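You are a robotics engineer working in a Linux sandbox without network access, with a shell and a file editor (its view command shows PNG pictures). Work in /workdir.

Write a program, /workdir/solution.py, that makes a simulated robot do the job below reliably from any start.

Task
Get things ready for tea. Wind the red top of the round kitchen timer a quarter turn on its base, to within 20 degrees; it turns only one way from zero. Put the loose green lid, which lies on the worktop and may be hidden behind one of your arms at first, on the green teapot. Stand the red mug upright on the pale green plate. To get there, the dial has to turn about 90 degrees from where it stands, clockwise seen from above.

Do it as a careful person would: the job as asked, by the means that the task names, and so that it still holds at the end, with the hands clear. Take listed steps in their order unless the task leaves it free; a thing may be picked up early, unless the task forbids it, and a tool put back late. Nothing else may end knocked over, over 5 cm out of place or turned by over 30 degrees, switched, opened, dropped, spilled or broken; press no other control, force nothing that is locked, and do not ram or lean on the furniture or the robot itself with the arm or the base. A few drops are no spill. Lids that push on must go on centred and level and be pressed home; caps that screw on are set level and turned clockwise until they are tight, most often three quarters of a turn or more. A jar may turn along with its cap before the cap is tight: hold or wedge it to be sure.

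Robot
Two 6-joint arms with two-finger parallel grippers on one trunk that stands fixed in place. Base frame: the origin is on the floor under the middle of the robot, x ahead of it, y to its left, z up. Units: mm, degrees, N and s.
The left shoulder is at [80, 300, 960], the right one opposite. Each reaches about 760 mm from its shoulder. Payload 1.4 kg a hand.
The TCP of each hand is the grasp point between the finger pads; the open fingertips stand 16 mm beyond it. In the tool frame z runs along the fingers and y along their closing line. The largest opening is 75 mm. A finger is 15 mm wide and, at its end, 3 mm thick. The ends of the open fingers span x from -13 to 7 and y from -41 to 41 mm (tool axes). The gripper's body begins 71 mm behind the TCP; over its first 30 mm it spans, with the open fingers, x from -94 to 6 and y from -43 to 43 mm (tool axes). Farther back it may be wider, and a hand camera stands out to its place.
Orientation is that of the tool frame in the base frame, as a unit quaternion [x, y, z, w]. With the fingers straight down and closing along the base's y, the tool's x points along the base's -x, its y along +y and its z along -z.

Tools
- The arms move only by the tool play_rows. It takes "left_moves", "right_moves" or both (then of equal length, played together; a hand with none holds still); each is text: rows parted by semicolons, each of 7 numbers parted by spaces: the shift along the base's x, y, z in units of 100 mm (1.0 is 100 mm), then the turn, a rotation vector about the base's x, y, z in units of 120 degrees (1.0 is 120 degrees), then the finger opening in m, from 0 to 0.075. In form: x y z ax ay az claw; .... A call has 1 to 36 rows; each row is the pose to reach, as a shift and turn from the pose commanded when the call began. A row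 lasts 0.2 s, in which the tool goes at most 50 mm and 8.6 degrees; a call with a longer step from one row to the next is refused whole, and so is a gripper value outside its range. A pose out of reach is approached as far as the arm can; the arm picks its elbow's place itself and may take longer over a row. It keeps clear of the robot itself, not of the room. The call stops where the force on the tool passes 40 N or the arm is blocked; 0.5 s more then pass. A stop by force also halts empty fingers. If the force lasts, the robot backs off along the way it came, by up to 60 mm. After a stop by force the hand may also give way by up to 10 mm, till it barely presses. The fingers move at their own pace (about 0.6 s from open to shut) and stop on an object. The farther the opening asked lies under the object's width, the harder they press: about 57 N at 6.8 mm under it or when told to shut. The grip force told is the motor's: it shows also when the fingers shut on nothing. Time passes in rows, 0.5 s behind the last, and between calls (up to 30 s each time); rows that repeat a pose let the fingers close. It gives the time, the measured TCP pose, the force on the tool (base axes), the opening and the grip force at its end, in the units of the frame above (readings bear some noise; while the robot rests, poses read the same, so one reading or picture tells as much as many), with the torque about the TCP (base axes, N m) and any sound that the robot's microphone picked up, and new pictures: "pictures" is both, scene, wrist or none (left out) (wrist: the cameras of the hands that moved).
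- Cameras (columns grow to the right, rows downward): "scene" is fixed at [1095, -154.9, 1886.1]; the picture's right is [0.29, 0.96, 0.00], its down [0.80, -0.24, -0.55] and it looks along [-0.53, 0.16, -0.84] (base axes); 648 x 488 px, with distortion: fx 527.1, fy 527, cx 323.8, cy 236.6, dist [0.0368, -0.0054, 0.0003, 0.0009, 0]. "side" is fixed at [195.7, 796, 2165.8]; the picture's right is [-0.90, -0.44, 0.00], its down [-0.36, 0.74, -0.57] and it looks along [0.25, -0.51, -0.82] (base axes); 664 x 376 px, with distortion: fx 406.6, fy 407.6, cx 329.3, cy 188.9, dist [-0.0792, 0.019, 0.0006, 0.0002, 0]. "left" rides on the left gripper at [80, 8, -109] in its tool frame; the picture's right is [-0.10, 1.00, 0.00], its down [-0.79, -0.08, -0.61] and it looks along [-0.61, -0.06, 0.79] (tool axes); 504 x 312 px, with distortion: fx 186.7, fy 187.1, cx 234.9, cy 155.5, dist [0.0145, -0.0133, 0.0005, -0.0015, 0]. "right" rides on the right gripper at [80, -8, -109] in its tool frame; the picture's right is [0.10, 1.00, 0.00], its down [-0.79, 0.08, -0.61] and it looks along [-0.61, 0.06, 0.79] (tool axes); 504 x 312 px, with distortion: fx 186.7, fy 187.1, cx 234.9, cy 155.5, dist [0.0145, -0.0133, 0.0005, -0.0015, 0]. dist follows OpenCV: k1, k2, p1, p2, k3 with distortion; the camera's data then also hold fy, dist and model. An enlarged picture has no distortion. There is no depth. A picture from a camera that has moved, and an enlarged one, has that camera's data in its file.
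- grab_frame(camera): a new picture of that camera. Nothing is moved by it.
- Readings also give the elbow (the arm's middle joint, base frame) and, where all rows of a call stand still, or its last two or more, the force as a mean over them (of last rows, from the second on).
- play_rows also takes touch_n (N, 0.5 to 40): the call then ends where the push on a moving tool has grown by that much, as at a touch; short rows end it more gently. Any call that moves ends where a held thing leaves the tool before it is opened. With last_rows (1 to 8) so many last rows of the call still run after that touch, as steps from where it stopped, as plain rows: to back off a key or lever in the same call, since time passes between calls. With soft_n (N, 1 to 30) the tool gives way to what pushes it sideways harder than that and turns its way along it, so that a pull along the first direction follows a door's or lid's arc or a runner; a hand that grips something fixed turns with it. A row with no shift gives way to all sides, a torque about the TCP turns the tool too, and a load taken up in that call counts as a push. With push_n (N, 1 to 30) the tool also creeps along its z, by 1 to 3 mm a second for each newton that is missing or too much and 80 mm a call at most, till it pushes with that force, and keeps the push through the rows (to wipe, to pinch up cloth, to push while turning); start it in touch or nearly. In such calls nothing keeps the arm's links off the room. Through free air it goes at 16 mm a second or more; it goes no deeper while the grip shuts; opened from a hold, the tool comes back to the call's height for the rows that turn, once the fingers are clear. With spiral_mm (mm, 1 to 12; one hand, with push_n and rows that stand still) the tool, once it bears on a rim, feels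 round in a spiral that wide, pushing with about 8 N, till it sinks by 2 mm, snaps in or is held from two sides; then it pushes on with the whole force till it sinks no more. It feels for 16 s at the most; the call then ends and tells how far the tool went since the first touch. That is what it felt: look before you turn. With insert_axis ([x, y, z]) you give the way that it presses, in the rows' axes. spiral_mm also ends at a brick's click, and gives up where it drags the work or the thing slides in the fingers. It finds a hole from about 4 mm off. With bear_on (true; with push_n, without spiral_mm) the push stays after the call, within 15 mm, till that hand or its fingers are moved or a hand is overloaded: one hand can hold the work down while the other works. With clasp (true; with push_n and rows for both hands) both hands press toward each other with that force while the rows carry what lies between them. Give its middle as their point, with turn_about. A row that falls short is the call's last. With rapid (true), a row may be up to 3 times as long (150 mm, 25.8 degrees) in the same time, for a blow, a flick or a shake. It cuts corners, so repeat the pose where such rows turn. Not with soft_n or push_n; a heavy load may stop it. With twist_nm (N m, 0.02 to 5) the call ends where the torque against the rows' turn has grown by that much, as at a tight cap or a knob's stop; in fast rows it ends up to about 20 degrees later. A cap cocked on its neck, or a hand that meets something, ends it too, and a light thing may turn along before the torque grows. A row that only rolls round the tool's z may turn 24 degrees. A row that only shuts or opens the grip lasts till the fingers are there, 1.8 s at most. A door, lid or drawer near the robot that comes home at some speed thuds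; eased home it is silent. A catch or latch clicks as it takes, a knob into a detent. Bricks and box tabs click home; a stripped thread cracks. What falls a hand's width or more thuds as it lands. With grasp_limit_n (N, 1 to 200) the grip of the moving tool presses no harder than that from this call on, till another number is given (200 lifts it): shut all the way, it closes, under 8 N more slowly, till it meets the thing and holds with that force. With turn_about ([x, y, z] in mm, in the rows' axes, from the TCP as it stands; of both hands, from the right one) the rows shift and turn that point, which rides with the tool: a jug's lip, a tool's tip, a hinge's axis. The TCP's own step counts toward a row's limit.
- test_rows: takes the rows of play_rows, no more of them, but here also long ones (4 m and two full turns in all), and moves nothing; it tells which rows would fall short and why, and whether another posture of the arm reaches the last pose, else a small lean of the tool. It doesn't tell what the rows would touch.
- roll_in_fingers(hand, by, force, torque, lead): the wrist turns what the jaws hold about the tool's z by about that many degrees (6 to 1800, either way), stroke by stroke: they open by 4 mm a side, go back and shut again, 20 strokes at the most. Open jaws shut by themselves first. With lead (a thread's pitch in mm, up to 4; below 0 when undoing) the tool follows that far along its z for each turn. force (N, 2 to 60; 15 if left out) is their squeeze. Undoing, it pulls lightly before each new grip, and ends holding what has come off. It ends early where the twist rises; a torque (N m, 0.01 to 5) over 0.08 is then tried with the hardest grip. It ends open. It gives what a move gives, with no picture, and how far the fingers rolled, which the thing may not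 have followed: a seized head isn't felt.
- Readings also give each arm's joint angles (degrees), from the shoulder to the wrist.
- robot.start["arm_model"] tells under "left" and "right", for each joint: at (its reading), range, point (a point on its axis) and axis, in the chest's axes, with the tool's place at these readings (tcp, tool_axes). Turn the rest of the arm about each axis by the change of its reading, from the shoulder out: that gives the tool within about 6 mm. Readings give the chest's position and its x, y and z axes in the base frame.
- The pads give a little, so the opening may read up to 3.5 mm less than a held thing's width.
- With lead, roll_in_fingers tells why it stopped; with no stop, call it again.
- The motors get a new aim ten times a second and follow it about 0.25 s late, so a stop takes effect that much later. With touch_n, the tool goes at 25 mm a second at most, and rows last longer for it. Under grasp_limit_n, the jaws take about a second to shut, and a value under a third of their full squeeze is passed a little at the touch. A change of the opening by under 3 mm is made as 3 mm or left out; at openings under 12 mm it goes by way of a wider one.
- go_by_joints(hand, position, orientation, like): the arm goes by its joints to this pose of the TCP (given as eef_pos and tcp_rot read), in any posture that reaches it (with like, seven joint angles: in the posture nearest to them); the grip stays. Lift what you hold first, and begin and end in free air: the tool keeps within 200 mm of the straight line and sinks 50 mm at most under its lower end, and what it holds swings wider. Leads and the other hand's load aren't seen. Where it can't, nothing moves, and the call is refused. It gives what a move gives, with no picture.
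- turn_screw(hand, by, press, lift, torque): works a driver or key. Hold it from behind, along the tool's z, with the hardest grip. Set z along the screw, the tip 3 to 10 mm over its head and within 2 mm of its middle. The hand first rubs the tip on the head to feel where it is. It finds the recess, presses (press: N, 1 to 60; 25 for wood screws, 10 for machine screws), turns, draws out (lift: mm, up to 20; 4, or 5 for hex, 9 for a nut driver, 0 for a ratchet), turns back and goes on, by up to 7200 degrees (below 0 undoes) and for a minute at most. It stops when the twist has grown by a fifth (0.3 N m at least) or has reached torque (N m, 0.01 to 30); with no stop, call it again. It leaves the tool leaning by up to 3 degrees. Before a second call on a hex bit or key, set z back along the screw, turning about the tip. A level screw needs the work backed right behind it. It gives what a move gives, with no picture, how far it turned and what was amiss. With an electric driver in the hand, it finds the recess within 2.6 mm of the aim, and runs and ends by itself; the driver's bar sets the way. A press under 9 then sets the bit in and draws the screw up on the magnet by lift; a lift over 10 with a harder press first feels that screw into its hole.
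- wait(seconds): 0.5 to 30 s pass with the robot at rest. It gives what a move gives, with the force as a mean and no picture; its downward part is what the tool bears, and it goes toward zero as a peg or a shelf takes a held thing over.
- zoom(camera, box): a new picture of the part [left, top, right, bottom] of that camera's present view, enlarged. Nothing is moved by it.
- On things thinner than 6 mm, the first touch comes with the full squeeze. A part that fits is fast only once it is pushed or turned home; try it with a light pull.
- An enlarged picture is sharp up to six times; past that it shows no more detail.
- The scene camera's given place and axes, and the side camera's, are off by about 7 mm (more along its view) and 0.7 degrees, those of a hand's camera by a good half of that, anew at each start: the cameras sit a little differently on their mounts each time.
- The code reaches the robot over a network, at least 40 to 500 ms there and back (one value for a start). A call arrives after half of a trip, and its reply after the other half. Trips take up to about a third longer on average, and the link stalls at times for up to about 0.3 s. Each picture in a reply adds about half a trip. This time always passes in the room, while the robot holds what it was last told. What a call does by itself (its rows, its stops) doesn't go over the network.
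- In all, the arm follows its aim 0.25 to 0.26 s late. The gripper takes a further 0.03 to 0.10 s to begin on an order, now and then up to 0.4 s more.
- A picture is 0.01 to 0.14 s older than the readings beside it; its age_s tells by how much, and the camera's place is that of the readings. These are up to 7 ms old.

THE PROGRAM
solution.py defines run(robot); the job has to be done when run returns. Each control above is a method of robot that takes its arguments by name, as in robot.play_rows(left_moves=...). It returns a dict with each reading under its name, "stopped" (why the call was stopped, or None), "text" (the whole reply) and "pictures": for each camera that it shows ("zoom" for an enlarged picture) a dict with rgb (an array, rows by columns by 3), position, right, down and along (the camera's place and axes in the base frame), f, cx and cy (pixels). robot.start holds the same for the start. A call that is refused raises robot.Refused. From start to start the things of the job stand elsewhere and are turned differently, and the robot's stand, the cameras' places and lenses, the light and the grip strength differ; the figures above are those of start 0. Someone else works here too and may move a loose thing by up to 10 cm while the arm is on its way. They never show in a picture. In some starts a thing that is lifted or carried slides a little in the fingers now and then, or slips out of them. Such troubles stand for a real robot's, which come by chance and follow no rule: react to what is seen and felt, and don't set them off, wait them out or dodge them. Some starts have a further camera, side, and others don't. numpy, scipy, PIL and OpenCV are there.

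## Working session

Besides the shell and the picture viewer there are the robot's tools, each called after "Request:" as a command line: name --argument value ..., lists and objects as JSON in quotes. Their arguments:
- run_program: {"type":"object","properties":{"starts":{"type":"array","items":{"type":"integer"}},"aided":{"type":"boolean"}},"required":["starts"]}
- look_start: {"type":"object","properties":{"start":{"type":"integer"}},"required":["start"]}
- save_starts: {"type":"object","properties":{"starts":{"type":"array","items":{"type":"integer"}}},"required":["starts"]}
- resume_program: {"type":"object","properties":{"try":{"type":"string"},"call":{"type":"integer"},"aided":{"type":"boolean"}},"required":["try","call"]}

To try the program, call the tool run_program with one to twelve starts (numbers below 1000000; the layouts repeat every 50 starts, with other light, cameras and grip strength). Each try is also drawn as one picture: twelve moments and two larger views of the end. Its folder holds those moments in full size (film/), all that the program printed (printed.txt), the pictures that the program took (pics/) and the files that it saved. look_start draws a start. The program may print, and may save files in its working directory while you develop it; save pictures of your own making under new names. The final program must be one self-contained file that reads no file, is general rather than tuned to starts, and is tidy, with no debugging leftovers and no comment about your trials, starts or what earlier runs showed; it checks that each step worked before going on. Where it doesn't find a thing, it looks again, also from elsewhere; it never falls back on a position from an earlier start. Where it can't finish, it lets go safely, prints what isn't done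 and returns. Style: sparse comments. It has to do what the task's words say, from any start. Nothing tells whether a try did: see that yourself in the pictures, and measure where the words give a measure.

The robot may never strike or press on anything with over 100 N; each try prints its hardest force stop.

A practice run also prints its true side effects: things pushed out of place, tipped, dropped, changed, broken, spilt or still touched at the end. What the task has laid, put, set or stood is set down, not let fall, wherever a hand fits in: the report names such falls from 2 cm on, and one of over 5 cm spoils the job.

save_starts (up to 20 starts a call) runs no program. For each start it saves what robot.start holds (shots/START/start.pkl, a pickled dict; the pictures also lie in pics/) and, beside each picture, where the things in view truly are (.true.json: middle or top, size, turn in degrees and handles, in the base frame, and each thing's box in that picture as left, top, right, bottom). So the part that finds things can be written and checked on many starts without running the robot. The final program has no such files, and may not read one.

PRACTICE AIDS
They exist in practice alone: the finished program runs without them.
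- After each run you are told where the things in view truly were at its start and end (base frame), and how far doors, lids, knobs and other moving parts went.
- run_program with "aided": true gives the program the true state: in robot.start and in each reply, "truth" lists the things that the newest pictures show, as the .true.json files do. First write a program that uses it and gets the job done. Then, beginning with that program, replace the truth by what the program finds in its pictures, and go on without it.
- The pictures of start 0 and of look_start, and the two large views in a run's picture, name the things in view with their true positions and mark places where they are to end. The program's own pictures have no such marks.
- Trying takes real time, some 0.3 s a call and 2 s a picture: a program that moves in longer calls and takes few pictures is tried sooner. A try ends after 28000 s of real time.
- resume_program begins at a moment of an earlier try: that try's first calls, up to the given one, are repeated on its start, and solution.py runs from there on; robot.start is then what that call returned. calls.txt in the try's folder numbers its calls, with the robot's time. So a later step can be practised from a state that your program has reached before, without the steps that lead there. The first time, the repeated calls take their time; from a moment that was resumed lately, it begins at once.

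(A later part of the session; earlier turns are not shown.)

Request:
run_program --starts '[20,21,22,23,24,25,26,28,30,31,32,33]' --aided true

```text
start 20: the program ran to its end; ended at 195 s after 122 calls; force stops 0; side effects: none; picture: runs/032_start20/film.png
truly, at the start (base frame, mm): dial middle [625.0, 31.0, 948.0], turned to 0.0 degrees (shut 0.0, open 355.0); teapot lid middle [637.0, -375.0, 920.0], turned 175.0 degrees; teapot middle [585.0, -176.0, 959.0], turned -90.0 degrees; mug middle [655.0, 191.0, 947.0], turned 46.0 degrees; side plate middle [614.0, 404.0, 910.0], turned 172.0 degrees; kitchen timer middle [625.0, 31.0, 917.0], turned -107.0 degrees; sponge middle [780.0, -241.0, 914.0]
truly, at the end (base frame, mm): dial middle [626.0, 33.0, 948.0], turned to 88.9 degrees (shut 0.0, open 355.0); teapot lid middle [588.0, -179.0, 1029.0], turned 180.0 degrees; teapot middle [585.0, -176.0, 959.0], turned -90.0 degrees; mug middle [616.0, 421.0, 954.0], turned 77.0 degrees; side plate middle [614.0, 404.0, 910.0], turned 172.0 degrees
truly, parts that move: dial turns from 0 (shut) to 355 (open) degrees: 0 at the start, 0 to 99.5 on the way, 88.9 at the end; spray rocker turns from 12 (shut) to 0 (open) degrees: 0 at the start, 0 to 0 on the way, 0 at the end; spray head slides from 0 (shut) to 150 (open) mm: -0 at the start, -0 to -0 on the way, -0 at the end; pause button slides from 3 (shut) to 0 (open) mm: -0 at the start, -0 to -0 on the way, -0 at the end; tap spout turns from -29 (shut) to 75 (open) degrees: -29.3 at the start, -29.3 to -29.3 on the way, -29.3 at the end
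recover the mug keeps moving

start 21: the program ran to its end; ended at 222 s after 139 calls; force stops 0; side effects: none; picture: runs/032_start21/film.png
truly, at the start (base frame, mm): dial middle [600.0, 145.0, 948.0], turned to 0.0 degrees (shut 0.0, open 355.0); teapot lid middle [657.0, -327.0, 920.0], turned -104.0 degrees; teapot middle [620.0, -103.0, 959.0], turned 97.0 degrees; mug middle [601.0, 263.0, 947.0], turned 132.0 degrees; side plate middle [624.0, 476.0, 910.0], turned -106.0 degrees; kitchen timer middle [600.0, 145.0, 917.0], turned 3.0 degrees
truly, at the end (base frame, mm): dial middle [600.0, 146.0, 948.0], turned to 84.4 degrees (shut 0.0, open 355.0); teapot lid middle [622.0, -97.0, 1029.0], turned -125.0 degrees; teapot middle [620.0, -103.0, 959.0], turned 97.0 degrees; mug middle [612.0, 490.0, 954.0], turned 127.0 degrees; side plate middle [624.0, 476.0, 910.0], turned -106.0 degrees; kitchen timer middle [600.0, 146.0, 917.0], turned 1.0 degrees
truly, parts that move: dial turns from 0 (shut) to 355 (open) degrees: 0 at the start, 0 to 99.9 on the way, 84.4 at the end; spray rocker turns from 12 (shut) to 0 (open) degrees: 0 at the start, 0 to 0 on the way, 0 at the end; spray head slides from 0 (shut) to 150 (open) mm: -0 at the start, -0 to -0 on the way, -0 at the end; toaster browning dial turns from 0 (shut) to 250 (open) degrees: 100 at the start, 100 to 100 on the way, 100 at the end
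recover the timer is hard to reach
recover the lid keeps moving

start 22: the program ran to its end; ended at 263 s after 155 calls; force stops 0; side effects: none; picture: runs/032_start22/film.png
truly, at the start (base frame, mm): dial middle [447.0, 110.0, 948.0], turned to 0.0 degrees (shut 0.0, open 355.0); teapot lid middle [604.0, -343.0, 920.0], turned 137.0 degrees; teapot middle [574.0, -122.0, 959.0], turned -105.0 degrees; mug middle [614.0, 240.0, 947.0], turned 0.0 degrees; side plate middle [497.0, 487.0, 910.0], turned 4.0 degrees; kitchen timer middle [447.0, 110.0, 917.0], turned -115.0 degrees
truly, at the end (base frame, mm): dial middle [447.0, 111.0, 948.0], turned to 98.8 degrees (shut 0.0, open 355.0); teapot lid middle [581.0, -114.0, 1029.0], turned 117.0 degrees; teapot middle [579.0, -113.0, 959.0], turned -93.0 degrees; mug middle [512.0, 500.0, 954.0], turned 44.0 degrees; side plate middle [497.0, 487.0, 910.0], turned 4.0 degrees; kitchen timer middle [447.0, 111.0, 917.0], turned -116.0 degrees
truly, parts that move: dial turns from 0 (shut) to 355 (open) degrees: 0 at the start, 0 to 99.5 on the way, 98.8 at the end; spray rocker turns from 12 (shut) to 0 (open) degrees: 0 at the start, 0 to 0 on the way, 0 at the end; spray head slides from 0 (shut) to 150 (open) mm: -0 at the start, -0 to -0 on the way, -0 at the end; pause button slides from 3 (shut) to 0 (open) mm: -0 at the start, -0 to -0 on the way, -0 at the end; strainer knob slides from 0 (shut) to 4 (open) mm: 0 at the start, 0 to 0 on the way, 0 at the end; tap spout turns from -29 (shut) to 75 (open) degrees: -29.3 at the start, -29.3 to -29.3 on the way, -29.3 at the end
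recover there is no room to look at the timer
recover there is no room to look at the timer
recover there is no room to look at the timer
recover the right arm stopped: stopped in row 5 (right hand): the held thing left the tool; the commanded pose is now the measured one
recover the lid keeps moving
recover the right hand has come down on something

start 23: the program ran to its end; ended at 231 s after 132 calls; force stops 0; side effects: none; picture: runs/032_start23/film.png
truly, at the start (base frame, mm): dial middle [611.0, 69.0, 948.0], turned to 0.0 degrees (shut 0.0, open 355.0); teapot lid middle [681.0, -329.0, 920.0], turned 87.0 degrees; teapot middle [624.0, -122.0, 959.0], turned -93.0 degrees; mug middle [635.0, 258.0, 947.0], turned -132.0 degrees; side plate middle [593.0, 479.0, 910.0], turned 0.0 degrees; kitchen timer middle [611.0, 69.0, 917.0], turned 31.0 degrees
truly, at the end (base frame, mm): dial middle [611.0, 72.0, 948.0], turned to 83.4 degrees (shut 0.0, open 355.0); teapot lid middle [627.0, -125.0, 1029.0], turned 71.0 degrees; teapot middle [624.0, -122.0, 959.0], turned -93.0 degrees; mug middle [585.0, 467.0, 954.0], turned -115.0 degrees; side plate middle [593.0, 479.0, 910.0], turned 0.0 degrees; kitchen timer middle [611.0, 72.0, 917.0], turned 29.0 degrees
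truly, parts that move: dial turns from 0 (shut) to 355 (open) degrees: 0 at the start, 0 to 100 on the way, 83.4 at the end; spray rocker turns from 12 (shut) to 0 (open) degrees: 0 at the start, 0 to 0 on the way, 0 at the end; spray head slides from 0 (shut) to 150 (open) mm: -0 at the start, -0 to -0 on the way, -0 at the end; pause button slides from 3 (shut) to 0 (open) mm: -0 at the start, -0 to -0 on the way, -0 at the end; strainer knob slides from 0 (shut) to 4 (open) mm: 0 at the start, 0 to 0 on the way, 0 at the end
recover the lid keeps moving
recover the right arm stopped: stopped in row 10 (right hand): the held thing left the tool; the commanded pose is now the measured one

start 24: the program ran to its end; ended at 249 s after 123 calls; force stops 0; side effects: none; picture: runs/032_start24/film.png
truly, at the start (base frame, mm): dial middle [646.0, 121.0, 948.0], turned to 0.0 degrees (shut 0.0, open 355.0); teapot lid middle [645.0, -340.0, 920.0], turned -90.0 degrees; teapot middle [590.0, -144.0, 959.0], turned -95.0 degrees; mug middle [526.0, 264.0, 947.0], turned 107.0 degrees; side plate middle [557.0, 547.0, 910.0], turned -1.0 degrees; kitchen timer middle [646.0, 121.0, 917.0], turned 153.0 degrees
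truly, at the end (base frame, mm): dial middle [645.0, 122.0, 948.0], turned to 85.3 degrees (shut 0.0, open 355.0); teapot lid middle [592.0, -146.0, 1029.0], turned -85.0 degrees; teapot middle [590.0, -144.0, 959.0], turned -95.0 degrees; mug middle [547.0, 561.0, 954.0], turned 123.0 degrees; side plate middle [557.0, 547.0, 910.0], turned -1.0 degrees; kitchen timer middle [645.0, 122.0, 917.0], turned 151.0 degrees
truly, parts that move: dial turns from 0 (shut) to 355 (open) degrees: 0 at the start, 0 to 99.4 on the way, 85.3 at the end; spray rocker turns from 12 (shut) to 0 (open) degrees: 0 at the start, 0 to 0 on the way, 0 at the end; spray head slides from 0 (shut) to 150 (open) mm: -0 at the start, -0 to -0 on the way, -0 at the end; pause button slides from 3 (shut) to 0 (open) mm: -0 at the start, -0 to -0 on the way, -0 at the end; strainer knob slides from 0 (shut) to 4 (open) mm: 0 at the start, 0 to 0 on the way, 0 at the end; toaster browning dial turns from 0 (shut) to 250 (open) degrees: 100 at the start, 100 to 100 on the way, 100 at the end
recover the timer is hard to reach

start 25: the program ran to its end; ended at 159 s after 104 calls; force stops 0; side effects: none; picture: runs/032_start25/film.png
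truly, at the start (base frame, mm): dial middle [524.0, 50.0, 948.0], turned to 0.0 degrees (shut 0.0, open 355.0); teapot lid middle [639.0, -373.0, 920.0], turned -179.0 degrees; teapot middle [578.0, -180.0, 959.0], turned 176.0 degrees; mug middle [625.0, 184.0, 947.0], turned -146.0 degrees; side plate middle [587.0, 415.0, 910.0], turned 166.0 degrees; kitchen timer middle [524.0, 50.0, 917.0], turned 126.0 degrees
truly, at the end (base frame, mm): dial middle [524.0, 50.0, 948.0], turned to 91.1 degrees (shut 0.0, open 355.0); teapot lid middle [577.0, -179.0, 1029.0], turned -159.0 degrees; teapot middle [578.0, -180.0, 959.0], turned 176.0 degrees; mug middle [575.0, 407.0, 954.0], turned -137.0 degrees; side plate middle [587.0, 415.0, 910.0], turned 166.0 degrees; kitchen timer middle [524.0, 50.0, 917.0], turned 125.0 degrees
truly, parts that move: dial turns from 0 (shut) to 355 (open) degrees: 0 at the start, 0 to 101.1 on the way, 91.1 at the end; spray rocker turns from 12 (shut) to 0 (open) degrees: 0 at the start, 0 to 0 on the way, 0 at the end; spray head slides from 0 (shut) to 150 (open) mm: -0 at the start, -0 to -0 on the way, -0 at the end; pause button slides from 3 (shut) to 0 (open) mm: -0 at the start, -0 to -0 on the way, -0 at the end; toaster browning dial turns from 0 (shut) to 250 (open) degrees: 100 at the start, 100 to 100 on the way, 100 at the end

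start 26: the program ran to its end; ended at 264 s after 144 calls; force stops 0; side effects: none; picture: runs/032_start26/film.png
truly, at the start (base frame, mm): dial middle [607.0, 50.0, 948.0], turned to 0.0 degrees (shut 0.0, open 355.0); teapot lid middle [628.0, -385.0, 920.0], turned -13.0 degrees; teapot middle [596.0, -179.0, 959.0], turned -142.0 degrees; mug middle [558.0, 192.0, 947.0], turned -86.0 degrees; side plate middle [608.0, 430.0, 910.0], turned 137.0 degrees; kitchen timer middle [607.0, 50.0, 917.0], turned 93.0 degrees
truly, at the end (base frame, mm): dial middle [606.0, 50.0, 948.0], turned to 80.6 degrees (shut 0.0, open 355.0); teapot lid middle [596.0, -179.0, 1029.0], turned -6.0 degrees; teapot middle [596.0, -179.0, 959.0], turned -141.0 degrees; mug middle [615.0, 417.0, 954.0], turned -45.0 degrees; side plate middle [608.0, 430.0, 910.0], turned 137.0 degrees; kitchen timer middle [606.0, 50.0, 917.0], turned 92.0 degrees
truly, parts that move: dial turns from 0 (shut) to 355 (open) degrees: 0 at the start, 0 to 100.3 on the way, 80.6 at the end; spray rocker turns from 12 (shut) to 0 (open) degrees: 0 at the start, 0 to 0 on the way, 0 at the end; spray head slides from 0 (shut) to 150 (open) mm: -0 at the start, -0 to -0 on the way, -0 at the end; pause button slides from 3 (shut) to 0 (open) mm: -0 at the start, -0 to -0 on the way, -0 at the end; toaster browning dial turns from 0 (shut) to 250 (open) degrees: 100 at the start, 100 to 100 on the way, 100 at the end
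recover the right arm stopped: stopped in row 5 (right hand): the held thing left the tool; the commanded pose is now the measured one
recover the right arm stopped: stopped in row 5 (right hand): the held thing left the tool; the commanded pose is now the measured one

start 28: the program ran to its end; ended at 203 s after 116 calls; force stops 0; side effects: none; picture: runs/032_start28/film.png
truly, at the start (base frame, mm): dial middle [494.0, 130.0, 948.0], turned to 0.0 degrees (shut 0.0, open 355.0); teapot lid middle [655.0, -372.0, 920.0], turned 107.0 degrees; teapot middle [589.0, -160.0, 959.0], turned 50.0 degrees; mug middle [620.0, 104.0, 947.0], turned 10.0 degrees; side plate middle [624.0, 450.0, 910.0], turned -174.0 degrees; kitchen timer middle [494.0, 130.0, 917.0], turned 52.0 degrees
truly, at the end (base frame, mm): dial middle [492.0, 131.0, 948.0], turned to 99.7 degrees (shut 0.0, open 355.0); teapot lid middle [591.0, -155.0, 1029.0], turned 128.0 degrees; teapot middle [589.0, -160.0, 959.0], turned 50.0 degrees; mug middle [634.0, 466.0, 954.0], turned 52.0 degrees; side plate middle [624.0, 450.0, 910.0], turned -174.0 degrees; kitchen timer middle [492.0, 131.0, 917.0], turned 52.0 degrees
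truly, parts that move: dial turns from 0 (shut) to 355 (open) degrees: 0 at the start, 0 to 101.6 on the way, 99.7 at the end; spray rocker turns from 12 (shut) to 0 (open) degrees: 0 at the start, 0 to 0 on the way, 0 at the end; spray head slides from 0 (shut) to 150 (open) mm: -0 at the start, -0 to -0 on the way, -0 at the end; pause button slides from 3 (shut) to 0 (open) mm: -0 at the start, -0 to -0 on the way, -0 at the end; toaster browning dial turns from 0 (shut) to 250 (open) degrees: 100 at the start, 100 to 100 on the way, 100 at the end
recover there is no room to look at the timer
recover there is no room to look at the timer
recover there is no room to look at the timer

start 30: the program ran to its end; ended at 191 s after 105 calls; force stops 0; side effects: none; picture: runs/032_start30/film.png
truly, at the start (base frame, mm): dial middle [494.0, 108.0, 948.0], turned to 0.0 degrees (shut 0.0, open 355.0); teapot lid middle [633.0, -368.0, 920.0], turned -57.0 degrees; teapot middle [587.0, -158.0, 959.0], turned 82.0 degrees; mug middle [554.0, 219.0, 947.0], turned -18.0 degrees; side plate middle [589.0, 487.0, 910.0], turned -11.0 degrees; kitchen timer middle [494.0, 108.0, 917.0], turned -101.0 degrees; sponge middle [825.0, -180.0, 914.0]
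truly, at the end (base frame, mm): dial middle [495.0, 108.0, 948.0], turned to 87.8 degrees (shut 0.0, open 355.0); teapot lid middle [590.0, -153.0, 1029.0], turned -36.0 degrees; teapot middle [588.0, -158.0, 959.0], turned 82.0 degrees; mug middle [606.0, 496.0, 954.0], turned 19.0 degrees; side plate middle [589.0, 487.0, 910.0], turned -11.0 degrees; kitchen timer middle [495.0, 108.0, 917.0], turned -103.0 degrees
truly, parts that move: dial turns from 0 (shut) to 355 (open) degrees: 0 at the start, 0 to 99.3 on the way, 87.8 at the end; spray rocker turns from 12 (shut) to 0 (open) degrees: 0 at the start, 0 to 0 on the way, 0 at the end; spray head slides from 0 (shut) to 150 (open) mm: -0 at the start, -0 to -0 on the way, -0 at the end; toaster browning dial turns from 0 (shut) to 250 (open) degrees: 100 at the start, 100 to 100 on the way, 100 at the end; top drawer slides from 0 (shut) to 475 (open) mm: 0 at the start, 0 to 0 on the way, 0 at the end

start 31: the program ran to its end; ended at 188 s after 107 calls; force stops 0; side effects: none; picture: runs/032_start31/film.png
truly, at the start (base frame, mm): dial middle [564.0, 141.0, 948.0], turned to 0.0 degrees (shut 0.0, open 355.0); teapot lid middle [710.0, -356.0, 920.0], turned 1.0 degrees; teapot middle [639.0, -113.0, 959.0], turned 147.0 degrees; mug middle [673.0, 204.0, 947.0], turned 95.0 degrees; side plate middle [634.0, 525.0, 910.0], turned 144.0 degrees; kitchen timer middle [564.0, 141.0, 917.0], turned -1.0 degrees
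truly, at the end (base frame, mm): dial middle [561.0, 143.0, 948.0], turned to 86.9 degrees (shut 0.0, open 355.0); teapot lid middle [638.0, -110.0, 1029.0], turned 25.0 degrees; teapot middle [639.0, -113.0, 959.0], turned 147.0 degrees; mug middle [618.0, 537.0, 954.0], turned 136.0 degrees; side plate middle [634.0, 525.0, 910.0], turned 144.0 degrees; kitchen timer middle [561.0, 143.0, 917.0], turned -4.0 degrees
truly, parts that move: dial turns from 0 (shut) to 355 (open) degrees: 0 at the start, 0 to 99.6 on the way, 86.9 at the end; spray rocker turns from 12 (shut) to 0 (open) degrees: 0 at the start, 0 to 0 on the way, 0 at the end; spray head slides from 0 (shut) to 150 (open) mm: -0 at the start, -0 to -0 on the way, -0 at the end; toaster browning dial turns from 0 (shut) to 250 (open) degrees: 100 at the start, 100 to 100 on the way, 100 at the end

start 32: the program ran to its end; ended at 236 s after 143 calls; force stops 0; side effects: none; picture: runs/032_start32/film.png
truly, at the start (base frame, mm): dial middle [643.0, 46.0, 948.0], turned to 0.0 degrees (shut 0.0, open 355.0); teapot lid middle [664.0, -398.0, 920.0], turned -179.0 degrees; teapot middle [584.0, -171.0, 959.0], turned 126.0 degrees; mug middle [512.0, 199.0, 947.0], turned -179.0 degrees; side plate middle [615.0, 410.0, 910.0], turned -76.0 degrees; kitchen timer middle [643.0, 46.0, 917.0], turned 23.0 degrees
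truly, at the end (base frame, mm): dial middle [641.0, 51.0, 948.0], turned to 86.6 degrees (shut 0.0, open 355.0); teapot lid middle [583.0, -168.0, 1029.0], turned -164.0 degrees; teapot middle [584.0, -171.0, 959.0], turned 127.0 degrees; mug middle [598.0, 403.0, 954.0], turned -151.0 degrees; side plate middle [615.0, 410.0, 910.0], turned -76.0 degrees
truly, parts that move: dial turns from 0 (shut) to 355 (open) degrees: 0 at the start, 0 to 99.7 on the way, 86.6 at the end; spray rocker turns from 12 (shut) to 0 (open) degrees: 0 at the start, 0 to 0 on the way, 0 at the end; spray head slides from 0 (shut) to 150 (open) mm: -0 at the start, -0 to -0 on the way, -0 at the end; pause button slides from 3 (shut) to 0 (open) mm: -0 at the start, -0 to -0 on the way, -0 at the end; strainer knob slides from 0 (shut) to 4 (open) mm: 0 at the start, 0 to 0 on the way, 0 at the end; toaster browning dial turns from 0 (shut) to 250 (open) degrees: 100 at the start, 100 to 100 on the way, 100 at the end
recover the lid keeps moving

start 33: the program ran to its end; ended at 258 s after 125 calls; force stops 0; side effects: none; picture: runs/032_start33/film.png
truly, at the start (base frame, mm): dial middle [538.0, 25.0, 948.0], turned to 0.0 degrees (shut 0.0, open 355.0); teapot lid middle [631.0, -439.0, 920.0], turned -150.0 degrees; teapot middle [559.0, -209.0, 959.0], turned -97.0 degrees; mug middle [656.0, 166.0, 947.0], turned 162.0 degrees; side plate middle [538.0, 400.0, 910.0], turned 4.0 degrees; kitchen timer middle [538.0, 25.0, 917.0], turned 155.0 degrees
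truly, at the end (base frame, mm): dial middle [538.0, 25.0, 948.0], turned to 83.4 degrees (shut 0.0, open 355.0); teapot lid middle [562.0, -213.0, 1029.0], turned -127.0 degrees; teapot middle [559.0, -209.0, 959.0], turned -97.0 degrees; mug middle [523.0, 397.0, 954.0], turned -158.0 degrees; side plate middle [538.0, 400.0, 910.0], turned 4.0 degrees; kitchen timer middle [538.0, 25.0, 917.0], turned 154.0 degrees
truly, parts that move: dial turns from 0 (shut) to 355 (open) degrees: 0 at the start, 0 to 99.9 on the way, 83.4 at the end; spray rocker turns from 12 (shut) to 0 (open) degrees: 0 at the start, 0 to 0 on the way, 0 at the end; spray head slides from 0 (shut) to 150 (open) mm: -0 at the start, -0 to -0 on the way, -0 at the end; pause button slides from 3 (shut) to 0 (open) mm: -0 at the start, -0 to -0 on the way, -0 at the end; toaster browning dial turns from 0 (shut) to 250 (open) degrees: 100 at the start, 100 to 100 on the way, 100 at the end; top drawer slides from 0 (shut) to 475 (open) mm: 0 at the start, 0 to 0 on the way, 0 at the end
recover things keep moving
```

```bash
cd /workdir && wc -l src/*.py && cat src/a_head.py src/b_shapes.py
```

```text
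   75 src/a_head.py
  103 src/b_shapes.py
  296 src/c_vision.py
  237 src/d_arm.py
  228 src/e_plan.py
  448 src/f_job.py
 1387 total
"""Get things ready for tea: wind the timer, put the lid on the teapot, stand the mug on the plate.

The fixed cameras find the things. Each hand then measures them against its own fingertips by
fitting their outlines, since the arms' readings are off by some millimetres and degrees.
Units are mm, degrees and N. A thing's place is the middle of its underside.
"""
import itertools
from collections import namedtuple

import cv2
import numpy as np
from numpy.lib.stride_tricks import sliding_window_view
from scipy.ndimage import gaussian_filter1d, maximum_filter1d
from scipy.spatial.transform import Rotation

UP = np.array([0.0, 0.0, 1.0])
UPRIGHT = np.eye(3)
WORKTOP = 900.0
COARSE, FINE = 44, 140  # points on an outline


class Trouble(Exception):
    """A step went wrong: the hands withdraw and it is tried afresh."""


class Outdated(Trouble):
    """What has been seen has overtaken the plan: the step is planned again."""


def unit(v):
    return v / np.linalg.norm(v, axis=-1, keepdims=True)


def heading(deg):
    a = np.radians(deg)
    return np.stack([np.cos(a), np.sin(a), np.zeros_like(a)], -1)


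def bearing(v):
    return np.degrees(np.arctan2(v[..., 1], v[..., 0]))


def wrap(deg):
    return (deg + 180.0) % 360.0 - 180.0


def turn(rotvec_deg):
    return Rotation.from_rotvec(np.radians(rotvec_deg)).as_matrix()


def turn_of(matrix):
    return np.degrees(Rotation.from_matrix(matrix).as_rotvec())


def tilt_of(rot):
    return np.degrees(np.arccos(np.clip(rot[2, 2], -1, 1)))


def flat(v):
    return np.linalg.norm(np.asarray(v)[..., :2], axis=-1)


def ramp(x, lo, hi):
    return np.clip((x - lo) / (hi - lo), 0.0, 1.0)


def ease(steps):
    """Shares of a way of so many full steps, with shorter ones at both ends."""
    count = int(np.ceil(steps + 1.5))
    speed = np.minimum(np.minimum(np.arange(count) + 1.0, (count - np.arange(count)) * 0.8 - 0.3), 2.0)
    return (np.cumsum(speed) / speed.sum())[:, None]


def ring(r, z, n=72):
    return r * heading(np.arange(n) * 360.0 / n) + z * UP


def along_path(points, px, step):
    """Evenly spaced points along a path in the picture, and the normals to its right."""
    edge = np.diff(px, axis=0)
    length = np.r_[0, np.cumsum(np.linalg.norm(edge, axis=1) + 1e-9)]
    at = np.arange(min(step, length[-1]) / 2, length[-1], step)
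    k = np.searchsorted(length, at) - 1
    share = ((at - length[k]) / (length[k + 1] - length[k]))[:, None]
    return points[k] + share * (points[k + 1] - points[k]), unit(edge[k] + 1e-9)[:, ::-1] * [1, -1]


class Shape:
    """A round thing. Its convex parts, mouth, handle and any foot to be kept in view are given as (radius, height).

    A picture has to take in a share of its outline (shown), and to bear out enough of that to within blur mm.
    """

    def __init__(self, colour, enough, profiles, mouth=None, handle=(), foot=None, blur=0.6, shown=0.5):
        self.colour, self.enough, self.blur, self.shown = colour, enough, blur, shown
        self.mouth, self.handle = mouth, np.array(handle, float)
        self.parts = [np.vstack([ring(r, z) for r, z in profile]) for profile in profiles]
        self.points = np.vstack(self.parts or [ring(*mouth)])
        self.framed = np.vstack([self.points, ring(*foot)]) if foot else self.points
        self.radius, self.middle = flat(self.points).max(), UP * (self.points[:, 2].min() + self.points[:, 2].max()) / 2

    def outline(self, view, pos, rot, count=FINE):
        """Points of the thing that lie on its edges, and the outward directions in the picture."""
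        def project(points):
            return view.project(points @ rot.T + pos)

        paths = []
        for part in self.parts:
            order = cv2.convexHull(project(part).astype(np.float32), returnPoints=False)[:, 0]
            paths.append(part[np.r_[order, order[0]]])
        shadows = [project(hull).astype(np.float32) for hull in paths]
        eye = rot.T @ (view.eye - pos)
        if not paths or self.mouth and eye[2] > self.mouth[1] + 0.12 * flat(eye):
            r, z = self.mouth
            reach = 180 if self.colour == "green" and eye[2] > z + flat(eye) else 80
            paths.append(r * heading(bearing(eye) + np.linspace(-reach, reach, 60)) + z * UP)
        length = sum(np.linalg.norm(np.diff(project(path), axis=0), axis=1).sum() for path in paths)
        found = []
        for k, path in enumerate(paths):
            points, normals = along_path(path, project(path), np.clip(length, 0.5 * count, 1100) / count)
            keep = np.ones(len(points), bool)
            for other in shadows[:k] + shadows[k + 1:] if k < len(shadows) else ():
                keep &= [cv2.pointPolygonTest(other, tuple(u), True) < -view.scale(pos) for u in project(points)]
            found.append((points[keep], normals[keep]))
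        return np.vstack([p for p, _ in found]), np.vstack([n for _, n in found])

    def in_mouth(self, eye, points):
        if not self.mouth:
            return np.zeros(len(points), bool)
        share = (self.mouth[1] - eye[2]) / (points[:, 2] - eye[2] + 1e-9)
        return (share > 0) & (flat(eye + share[:, None] * (points - eye)) < self.mouth[0])


class TimerTop(Shape):
    """The red cap and the edges of the white label. At a grazing angle the glossy top shows no clear edge."""

    def outline(self, view, pos, rot, count=FINE):
        points, normals = super().outline(view, pos, rot, count * 3 // 2)
        eye = rot.T @ (view.eye - pos)
        keep = (points[:, 2] > 50.8) & (points[:, 2] < (58.0 if eye[2] < 61.0 + 0.25 * flat(eye) else np.inf))
        front = 31.0 * heading(bearing(eye) + np.linspace(70, -70, 40))
        edges = [(front + 50.5 * UP, 260.0)]
        if count == FINE and view.scale(pos) > 1.6:
            aside = np.degrees(np.arccos(31.0 / max(flat(eye), 40.0)))
            edges += [(front[::-1] + 36.1 * UP, 260.0)]
            edges += [(31.0 * heading(bearing(eye) + s * aside) + np.outer([37, 50][::-s], UP), 130.0) for s in (-1, 1)]
        found = [along_path(edge, view.project(edge @ rot.T + pos), gap * view.scale(pos) / count) for edge, gap in edges]
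        return np.vstack([points[keep]] + [p for p, _ in found]), np.vstack([normals[keep]] + [n for _, n in found])


class Fingers:
    """The open fingers' edges as the hand's camera sees them, in the tool frame."""
    colour, radius, blur, shown, middle, mouth, in_mouth = "dark", 20.0, 0.6, 0.5, np.zeros(3), None, Shape.in_mouth
    edge = np.array([(-30.7, 37.5, -21.5), (-5.1, 37.5, 13.7), (7.1, 37.5, 13.7), (7.7, 40, 13.7), (7.4, 45.1, -12.7),
                     (7.4, 53.3, -32.1)])

    def outline(self, view, pos, rot, count=FINE):
        paths = [self.edge, self.edge[::-1] * [1, -1, 1]]
        step = 200.0 * view.scale(pos) / count
        found = [along_path(path, view.project(path @ rot.T + pos), step) for path in paths]
        return np.vstack([p for p, _ in found]), np.vstack([n for _, n in found])


LID_TOP = [[(43, 9), (43, 10.5), (41.3, 11.4), (33.7, 15.5), (22.3, 20.4), (8, 22.7)], [(5.1, 22), (4.8, 31)],
           [(5.2, 30.3), (8.8, 33.4), (9.6, 36.2), (8.2, 40), (5.1, 40)]]
SHAPES = {
    "pot": Shape("green", 0.42, [[(45, 1), (52.3, 9), (62, 27), (68, 50), (68.8, 65), (67.4, 82), (62.4, 98),
                                  (55.4, 108), (43, 115)], [(42.4, 115), (42.4, 118), (40.4, 119)]], (39.2, 117.2),
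                 [(76, 94), (90, 96), (108, 88), (118, 68), (110, 50), (92, 34), (76, 25),
                  (-80, 45), (-95, 55), (-102, 65), (-107, 75), (-112, 85), (-117, 95), (-124, 108)], blur=1.5),
    "mug": Shape("red", 0.5, [[(33.1, 0), (37.5, 3.3), (39.1, 93.4), (36.9, 95)]], (37.7, 95.2),
                 [(46, 77), (55, 80), (66, 72), (71, 64), (72, 56), (71, 47), (68, 38), (56, 22), (46, 16)]),
    "plate": Shape("pale", 0.5, [[(99, 20), (100, 19)]], blur=1.5, shown=0.25),
    "lid": Shape("green", 0.55, LID_TOP),
    "timer": TimerTop("red", 0.48, [[(30.85, 50.4), (30.6, 52), (27.9, 57.6), (23.5, 59.5), (19.5, 61.5)]], foot=(31, 22)),
}
POT_MOUTH = Shape("green", 0.7, [], SHAPES["pot"].mouth)
LIFTED_LID = Shape("green", 0.55, LID_TOP + [[(35.5, 0), (37, 9)]])
```

```bash
cd /workdir && cat src/f_job.py
```

```text
RUN_DOWN = 0.103  # degrees a second
WIND_TO, WOUND_ENOUGH, STILL_WOUND = 103.0, 94.0, 79.0
SEARCHED = (380.0, -640.0), (800.0, 680.0)


class Dial:
    """How far the timer is wound, by the numbers on its top and the red mark on its base."""

    def __init__(self):
        self.zero = np.zeros(360)  # for each bearing, what speaks for the top's zero pointing there
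        self.wound, self.clock = 0, None
        self.stroke = 0.0  # made since the last reading
        self.unchecked = 0  # turned since the mark was last seen, so the base may have gone along

    def now(self, clock):
        return max(self.wound - RUN_DOWN * (clock - self.clock), 0.0) if self.clock else 0.0

    def mark(self):
        return self.zero.argmax() + self.wound

    def read(self, sights, clock):
        """Take in views with their fits."""
        def widened(evidence):
            return gaussian_filter1d(maximum_filter1d(evidence, 5, mode="wrap"), 1.5, mode="wrap")

        if not sights:
            return
        numbers = sum(widened(np.maximum(read_dial(*sight), 0.0) ** 2) for sight in sights)
        mark = np.max([read_mark(*sight) for sight in sights], 0)
        if not self.wound + self.stroke:
            self.zero += numbers + widened(0.5 * (mark > 0.25))
        else:
            turns = range(int(self.now(clock) - self.wound) - 5, int(self.stroke) + 8)
            turned = max(turns, key=lambda t: (np.roll(self.zero, -t) + numbers).max())
            self.zero = np.roll(self.zero, -turned) + numbers
            self.wound, self.unchecked = self.wound + turned, self.unchecked + int(self.stroke)
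            slips = np.arange(-8, self.unchecked + 10)
            shown = mark[(self.mark() - slips) % 360]
            if shown.max() > 0.25:
                self.wound, self.unchecked = max(self.wound - slips[shown.argmax()], 0), 0
        self.stroke, self.clock = 0.0, clock


class Job:
    def __init__(self, robot):
        self.robot, self.scene, self.dial = robot, Camera(robot, "scene"), Dial()
        self.arms = [Arm(robot, side) for side in ("left", "right")]
        self.things, self.held, self.working, self.ticking = {}, None, None, False

    def clock(self):
        return max(arm.clock for arm in self.arms)

    # Finding and measuring

    def confirm(self, camera, name, place):
        """The thing, if an enlarged picture shows it standing near this place."""
        shape = SHAPES[name]
        view = camera.close_up(shape.points + place, 60 if len(shape.handle) else 30)
        fit = locate(view, shape, place, UPRIGHT, (15, 0, 15), 0.01 if camera is self.scene else 4)
        if fit.support < shape.enough or fit.score < 0.3 or abs(fit.pos[2] - WORKTOP) > 60:
            return None
        ray = fit.pos + shape.middle - view.eye
        thing = Thing(np.r_[(fit.pos + ray * (WORKTOP - fit.pos[2]) / ray[2])[:2], WORKTOP])
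        if len(shape.handle):
            thing.handle += read_handle(view, shape, fit)
        return thing

    def unmoved(self, name):
        thing = self.things[name]
        again = thing.on_worktop and self.confirm(self.scene, name, thing.pos)
        return again and flat(again.pos - thing.pos) < 10

    def survey(self, camera):
        """Look for the things that are missing, and follow those that have moved. Tells whether any has."""
        view, moved = camera.whole(), False
        for name, shape in SHAPES.items():
            old = self.things.get(name)
            if self.held and self.held.name == name or old and (camera is not self.scene or not old.on_worktop):
                continue
            for place, score in likely_places(view, shape, *((old.pos[:2] - 125, old.pos[:2] + 125) if old else SEARCHED)):
                if old and (flat(place - old.pos) < 12 + shape.radius / 20 or score < 0.35):
                    break
                thing = self.confirm(camera, name, place)
                if thing and old and flat(thing.pos - old.pos) < 10:
                    break
                if thing:
                    self.things[name], moved = thing, moved or bool(old)
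                    break
        return moved

    def find(self, *names):
        """Make sure that these things are known: if need be the hands' cameras search the worktop."""
        for arm, yaw in itertools.product(self.arms[::1 if "mug" in names else -1], (0.0, 40.0, -40.0)):
            if all(name in self.things for name in names):
                return
            if self.held:
                break
            self.look_out(arm, yaw)
            self.survey(self.scene)
            self.survey(arm.camera)
        for name in names:
            if name not in self.things:
                raise Trouble(f"the {name} can't be found")

    def sight(self, arm, shape, pos, rot=UPRIGHT, window=(36, 27, 36), tilt=4.0):
        """An enlarged view of a thing from the hand, and its fit there or None."""
        view = arm.camera.close_up(shape.framed @ rot.T + pos, min(max(window), 26) if window[0] < 60 else 200)
        if self.held and shape is not CARGO[self.held.name].lifted:
            view.hide(placed(*self.held.pose(), CARGO[self.held.name].lifted.points)[0], 3.0)
        fit = locate(view, shape, pos, rot, window, tilt)
        faint = shape is SHAPES["lid"] and pos[2] > WORKTOP + 50  # green on green
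        return view, fit if fit.support >= shape.enough - 0.22 * faint and fit.score > 0.25 else None

    def look(self, arm, name):
        """Measure a thing from the hand, and bring the arm's pose into line with it."""
        thing, shape = self.things[name], SHAPES[name]
        last, yaw = thing.pos, thing.yaw
        for _ in range(6):
            view, fit = self.sight(arm, shape, last)
            if fit is None:
                view, fit = self.sight(arm, shape, last, window=(120, 20, 120))
            if fit is None:
                del self.things[name]
                raise Trouble(f"the {name} isn't where it was")
            if np.linalg.norm(fit.pos - last) < 6 + shape.radius / 20:
                break
            last = fit.pos
            arm.wait()
        if name == "mug":
            thing.handle += read_handle(view, shape, fit)
        if name == "pot":
            below = fit.pos + fit.rot @ POT_MOUTH.middle - POT_MOUTH.middle
            mouth = fit_outline(view, POT_MOUTH, below, UPRIGHT, [8, 8, 8, 1.5, 1.5])
            shape, fit = (POT_MOUTH, mouth) if mouth.support > POT_MOUTH.enough else (shape, fit)
        seen, lean = (fit.pos + fit.rot @ shape.middle, fit.rot[:, 2]), 1 if thing.on_worktop else 8
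        off = arm.learn(*seen, thing.pos + shape.middle, lean)
        if off is not None and self.unmoved(name):
            arm.forget()
            off = arm.learn(*seen, thing.pos + shape.middle, lean)
        if off is not None:
            thing.pos = thing.pos + off
        if off is not None or abs(wrap(thing.yaw - yaw)) > 25:
            raise Outdated(f"the {name} keeps moving")
        return view, fit

    def planned(self, name, plan, *args):
        """A plan for getting at a thing. If there is none, the hands first measure how far off it truly is."""
        try:
            return plan(self.arms, self.things, *args)
        except Trouble:
            for arm in self.arms:
                way = self.things[name].pos - arm.points[0]
                if flat(way) < 750:
                    self.look_out(arm, bearing(way))
                    arm.forget()
                    self.look(arm, name)
        return plan(self.arms, self.things, *args)

    def check_hold(self):
        """Measure how the thing sits in the fingers."""
        held, cargo = self.held, CARGO[self.held.name]
        if not held.gripped():
            raise Trouble(f"the {held.name} has left the fingers")
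        fit = self.sight(held.arm, cargo.lifted, *held.pose(), window=(12, cargo.slide, 12), tilt=8.0)[1]
        if fit and (fit.support > 0.66 or np.linalg.norm(fit.pos - held.pose()[0]) < 6):
            held.set(fit.pos, fit.rot)

    # Moving

    def bulk(self, arm):
        """Points on the hand and on what it holds."""
        points = hand_points(arm.opening)
        return np.vstack([points, CARGO[self.held.name].bulk @ self.held.rot.T + self.held.pos]) if self.held else points

    def travel(self, arm, goal):
        room, step = (24.0, 26.0) if self.held else (32.0 + 1.5 * arm.astray(arm.forward(goal)[0][0]), 42.0)
        arm.play(plan_route(arm, goal, self.bulk(arm), obstacles(self.things), room, step))

    def look_out(self, arm, yaw):
        self.use(arm)
        self.travel(arm, arm.reach(arm.points[0] * [1, 1, 0] + 370 * heading(yaw) + 1110 * UP, hand_rot(yaw, 28))[0][0])

    def use(self, arm):
        """Only one arm at a time is over the worktop."""
        if self.working not in (None, arm):
            self.travel(self.working, self.working.parked)
        self.working = arm

    def home_in(self, arm, name, pos, rot, above):
        """Bring the open fingers down around a thing, by way of a roomy pose. Returns the views of it on the way."""
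        def margin():
            return arm.reach([pos, hover], rot)[1].min()

        hover = pos + above * UP
        planned, thing = margin(), self.things[name]
        self.use(arm)
        self.travel(arm, plan_vantage(arm, self.things, name, hover, rot))
        if self.survey(self.scene):
            raise Outdated("things keep moving")
        sights = [self.look(arm, name)]
        if margin() < np.clip(planned - 3, 0.3, 5):
            raise Outdated(f"the {name} is hard to reach")
        for part in (0.6, 1.0) if np.linalg.norm(arm.pose()[0] - hover) > 100 else (1.0,):
            arm.go(hover, rot, part=part)
            sights.append(self.look(arm, name))
        if flat(arm.pose()[0] - pos) > 3:
            arm.settle(hover, rot)
            sights.append(self.look(arm, name))
        arm.settle(pos, rot, step=10.0)
        fit = self.sight(arm, SHAPES[name], thing.pos, window=(9, 9, 12))[1]
        if not fit or flat(fit.pos - thing.pos) > 5:
            self.look(arm, name)
            arm.settle(pos, rot)
        return sights

    def withdraw(self):
        """Take the working hand up from where it is, and let go unless it still carries something."""
        arm = self.working
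        if not self.held and not arm.opening:
            arm.grip(OPEN if arm.width > 30 else 44.0)
        pos, rot = arm.pose()
        if clearance(pos, rot, self.bulk(arm), obstacles(self.things))[0] < 20:
            arm.rise(40.0)
        if arm.adrift:
            arm.take_up(arm.q)

    # The steps

    def wind_timer(self):
        for _ in range(20):
            self.find("timer")
            if self.dial.now(self.clock()) >= WOUND_ENOUGH:
                self.find_mark()
                self.ticking = self.dial.wound >= WOUND_ENOUGH - 5
                if self.ticking:
                    return
            wound = self.dial.now(self.clock())
            arm, pitch, yaw, size = self.planned("timer", plan_stroke, WIND_TO - wound)
            pos = self.things["timer"].pos + grip_offset("timer", yaw, pitch)
            if arm.opening != OPEN:
                arm.grip(OPEN)
            self.dial.read(self.home_in(arm, "timer", pos, hand_rot(yaw, pitch), 32.0) + self.dial_from_afar(), self.clock())
            size = min(size, WIND_TO - self.dial.wound)
            if size > 3:
                self.stroke(arm, yaw, pitch, size)
            arm.rise(34.0)
            self.dial.read([self.look(arm, "timer")] + self.dial_from_afar(), self.clock())
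        raise Trouble("the dial doesn't follow the fingers")

    def find_mark(self):
        """If the mark on the base has been out of sight, look for it from afar and from other sides."""
        if self.dial.unchecked:
            self.use(None)
            self.dial.read(self.dial_from_afar(), self.clock())
        for slip in (10, 70):
            peek = self.dial.unchecked and plan_peek(self.arms, self.things, self.dial.mark() - slip)
            if peek:
                self.use(peek[0])
                self.travel(*peek)
                self.dial.read([self.look(peek[0], "timer")], self.clock())

    def keep_wound(self):
        if self.ticking and self.dial.now(self.clock()) < STILL_WOUND:
            self.ticking = False
            self.attempt(self.wind_timer)

    def dial_from_afar(self):
        shape, place = SHAPES["timer"], self.things["timer"].pos
        view = self.scene.close_up(shape.framed + place, 24)
        fit = locate(view, shape, place, UPRIGHT, (15, 0, 15), 0.01)
        return [(view, fit)] if fit.support > 0.5 else []

    def stroke(self, arm, yaw, pitch, size):
        """Turn the dial clockwise, bearing down on it so that the base stays."""
        arm.grip(0.0, grasp_limit_n=20)
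        if not 54 < arm.width < 66:
            raise Trouble("the fingers missed the dial")
        share = np.r_[np.zeros(6), ease(size / 2.5)[:, 0], np.ones(5)]
        press = np.r_[np.linspace(0, 1, 7)[1:], np.ones(len(share) - 10), np.linspace(1, 0, 5)[1:]]
        (pos, rot), offset, turns = arm.pose(), grip_offset("timer", yaw, pitch), turn(np.outer(share, -size * UP))
        path, margin = arm.solve(pos - offset + turns @ offset, turns @ rot, arm.q)
        if margin.min() < 0:
            raise Trouble("the stroke is out of reach")
        self.dial.stroke = size
        arm.play(path, arm.give(path, 10.0 * press, -0.05 * press))
        arm.grip(OPEN)

    def take(self, name):
        cargo, thing = CARGO[name], self.things[name]
        arm, pitch, yaw, side = self.planned(name, plan_take, name)
        if arm.opening != cargo.opening:
            arm.grip(cargo.opening)
        self.home_in(arm, name, thing.pos + grip_offset(name, yaw, pitch, side), hand_rot(yaw, pitch), cargo.above)
        arm.grip(0.0, grasp_limit_n=cargo.squeeze)
        self.held, arm.load = Held(name, arm, self.things.pop(name).pos), cargo.weight
        if not self.held.gripped():
            raise Trouble(f"the fingers missed the {name}")
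        grip, width = self.held.pos, arm.width
        shift, (pos, rot) = plan_slide(arm, self.things, thing.pos, SHAPES[name].radius), arm.pose()
        if shift.any():
            arm.go(pos + shift + 6 * UP, rot, step=8.0)
        arm.rise(30.0, step=10.0)
        self.check_hold()
        if np.linalg.norm(self.held.pos - grip) > 11 or arm.width < width - 2.5:
            self.put(self.held.below())
            raise Trouble(f"the {name} slides in the fingers")

    def put(self, seat, base=None):
        """Set what is held on a seat, which may be that of another thing, let go and rise."""
        held, arm, cargo = self.held, self.held.arm, CARGO[self.held.name]
        yaw, tips = plan_put(arm, self.things, held.name, held.grasp(), seat), np.arange(12.0)

        def over(height):
            pos, rot = put_pose(seat + height * UP, yaw, tips, held.grasp())
            k = (np.maximum(4.5 - arm.reach(pos, rot)[1], 0) + 0.1 * tips).argmin()
            return pos[k], rot[k]

        self.travel(arm, arm.reach(*over(OVER_SEAT + 3))[0][0])
        if self.survey(self.scene):
            raise Outdated("things keep moving")
        for k in range(6 if base else 0):
            self.check_hold()
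            self.look(arm, base)
            if k and flat(held.pose()[0] - seat) < cargo.play / 4:
                break
            arm.settle(*over(OVER_SEAT - 3), step=15.0)
        arm.set_down(*over(-1.0))
        if not held.gripped() or not -7 < held.pose()[0][2] - seat[2] < 4:
            self.check_hold()
            if not -7 < held.pose()[0][2] - seat[2] < 4 + 0.7 * tilt_of(held.pose()[1]):
                raise Trouble(f"the {held.name} doesn't come down on its place")
        arm.load = 0.0
        arm.go(*arm.pose())
        arm.grip(cargo.opening)
        self.things[held.name], self.held = Thing(seat), None
        arm.rise(cargo.above)

    def sits(self, name):
        """Whether a thing just let go stands level on its seat."""
        shape, seat = SHAPES[name], self.things[name].pos
        view, fit = self.sight(self.working, shape, seat, window=(24, 15, 24), tilt=6.0)
        if not fit:
            return False
        cocked = [locate(view, shape, seat + 4 * (heading(a) + UP), turn(7 * heading(a - 90)), (6, 6, 6), 6.0)
                  for a in range(0, 360, 90)]
        fit = max([fit] + cocked, key=Fit.worth)
        return flat(fit.pos - seat) < CARGO[name].play + 2 and abs(fit.pos[2] - seat[2]) < 5 and tilt_of(fit.rot) < CARGO[name].lean

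    def move_onto(self, name):
        base = CARGO[name].base
        if not self.held:
            self.keep_wound()
            self.find(name, base)
            self.take(name)
        self.find(base)
        self.put(seat_of(name, self.things), base)
        if not self.sits(name):
            raise Trouble(f"the {name} doesn't sit right on the {base}")

    def let_go(self):
        """Set down what is still held: where it came from, or else right below."""
        if self.held:
            for place in self.held.origin, self.held.below():
                self.attempt(lambda: self.held and self.put(place))
        if self.held:
            self.held, self.working.load = None, 0.0
            self.attempt(self.withdraw)

    def prepare(self):
        """Lift both hands clear of the worktop and out of the scene camera's way."""
        for arm in self.arms:
            pos, rot = arm.pose()
            arm.go(np.array([pos[0] - 30, pos[1], max(pos[2] + 10, WORKTOP + 100)]), turn(-15 * rot[:, 1]) @ rot)
            arm.take_up(arm.parked)
            arm.camera.calibrate()
        self.survey(self.scene)

    def attempt(self, step, *args):
        """Try a step till it is done. Returns None, or what is wrong."""
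        wrong, failures = None, 0.0
        while failures < 4:
            try:
                if wrong:
                    self.recover(wrong)
                return step(*args)
            except (Trouble, self.robot.Refused) as trouble:
                wrong, failures = trouble, failures + (0.4 if isinstance(trouble, Outdated) else 1)
        return wrong

    def recover(self, trouble):
        """Get clear and look again. A lost thing that isn't on the worktop is first sought on its seat."""
        lost = self.held.name if self.held and not self.held.gripped() else None
        if lost:
            self.held, self.working.load = None, 0.0
        if self.working:
            self.withdraw()
        if isinstance(trouble, Outdated) and not lost:
            return
        if self.working and not self.held:
            self.travel(self.working, self.working.parked)
        self.survey(self.scene)
        if lost and lost not in self.things and CARGO[lost].base in self.things:
            self.things[lost] = Thing(seat_of(lost, self.things))


class Held:
    """A thing in a hand's fingers, with its pose in the tool frame."""

    def __init__(self, name, arm, origin):
        self.name, self.arm, self.origin = name, arm, origin
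        self.set(origin, UPRIGHT)

    def set(self, pos, rot):
        tool_pos, tool_rot = self.arm.pose()
        self.pos, self.rot = (pos - tool_pos) @ tool_rot, tool_rot.T @ rot

    def pose(self):
        tool_pos, tool_rot = self.arm.pose()
        return tool_pos + tool_rot @ self.pos, tool_rot @ self.rot

    def below(self):
        return np.r_[self.pose()[0][:2], WORKTOP]

    def grasp(self):
        return self.pos, self.rot[:, 2]

    def gripped(self):
        low, high = CARGO[self.name].widths
        return low < self.arm.width < high


def run(robot):
    job = Job(robot)
    job.attempt(job.prepare)
    steps = {"the timer is not wound": [job.wind_timer], "the lid is not on the teapot": [job.move_onto, "lid"],
             "the mug is not on the plate": [job.move_onto, "mug"]}
    wrong = {}
    for words in 2 * list(steps):  # a step that has failed may work once the others have made room
        if wrong.get(words, True):
            wrong[words] = job.attempt(*steps[words])
            job.let_go()
    job.keep_wound()
    job.attempt(job.use, None)
    for words, why in wrong.items():
        if why:
            print(f"Not done: {words}: {why}")
```

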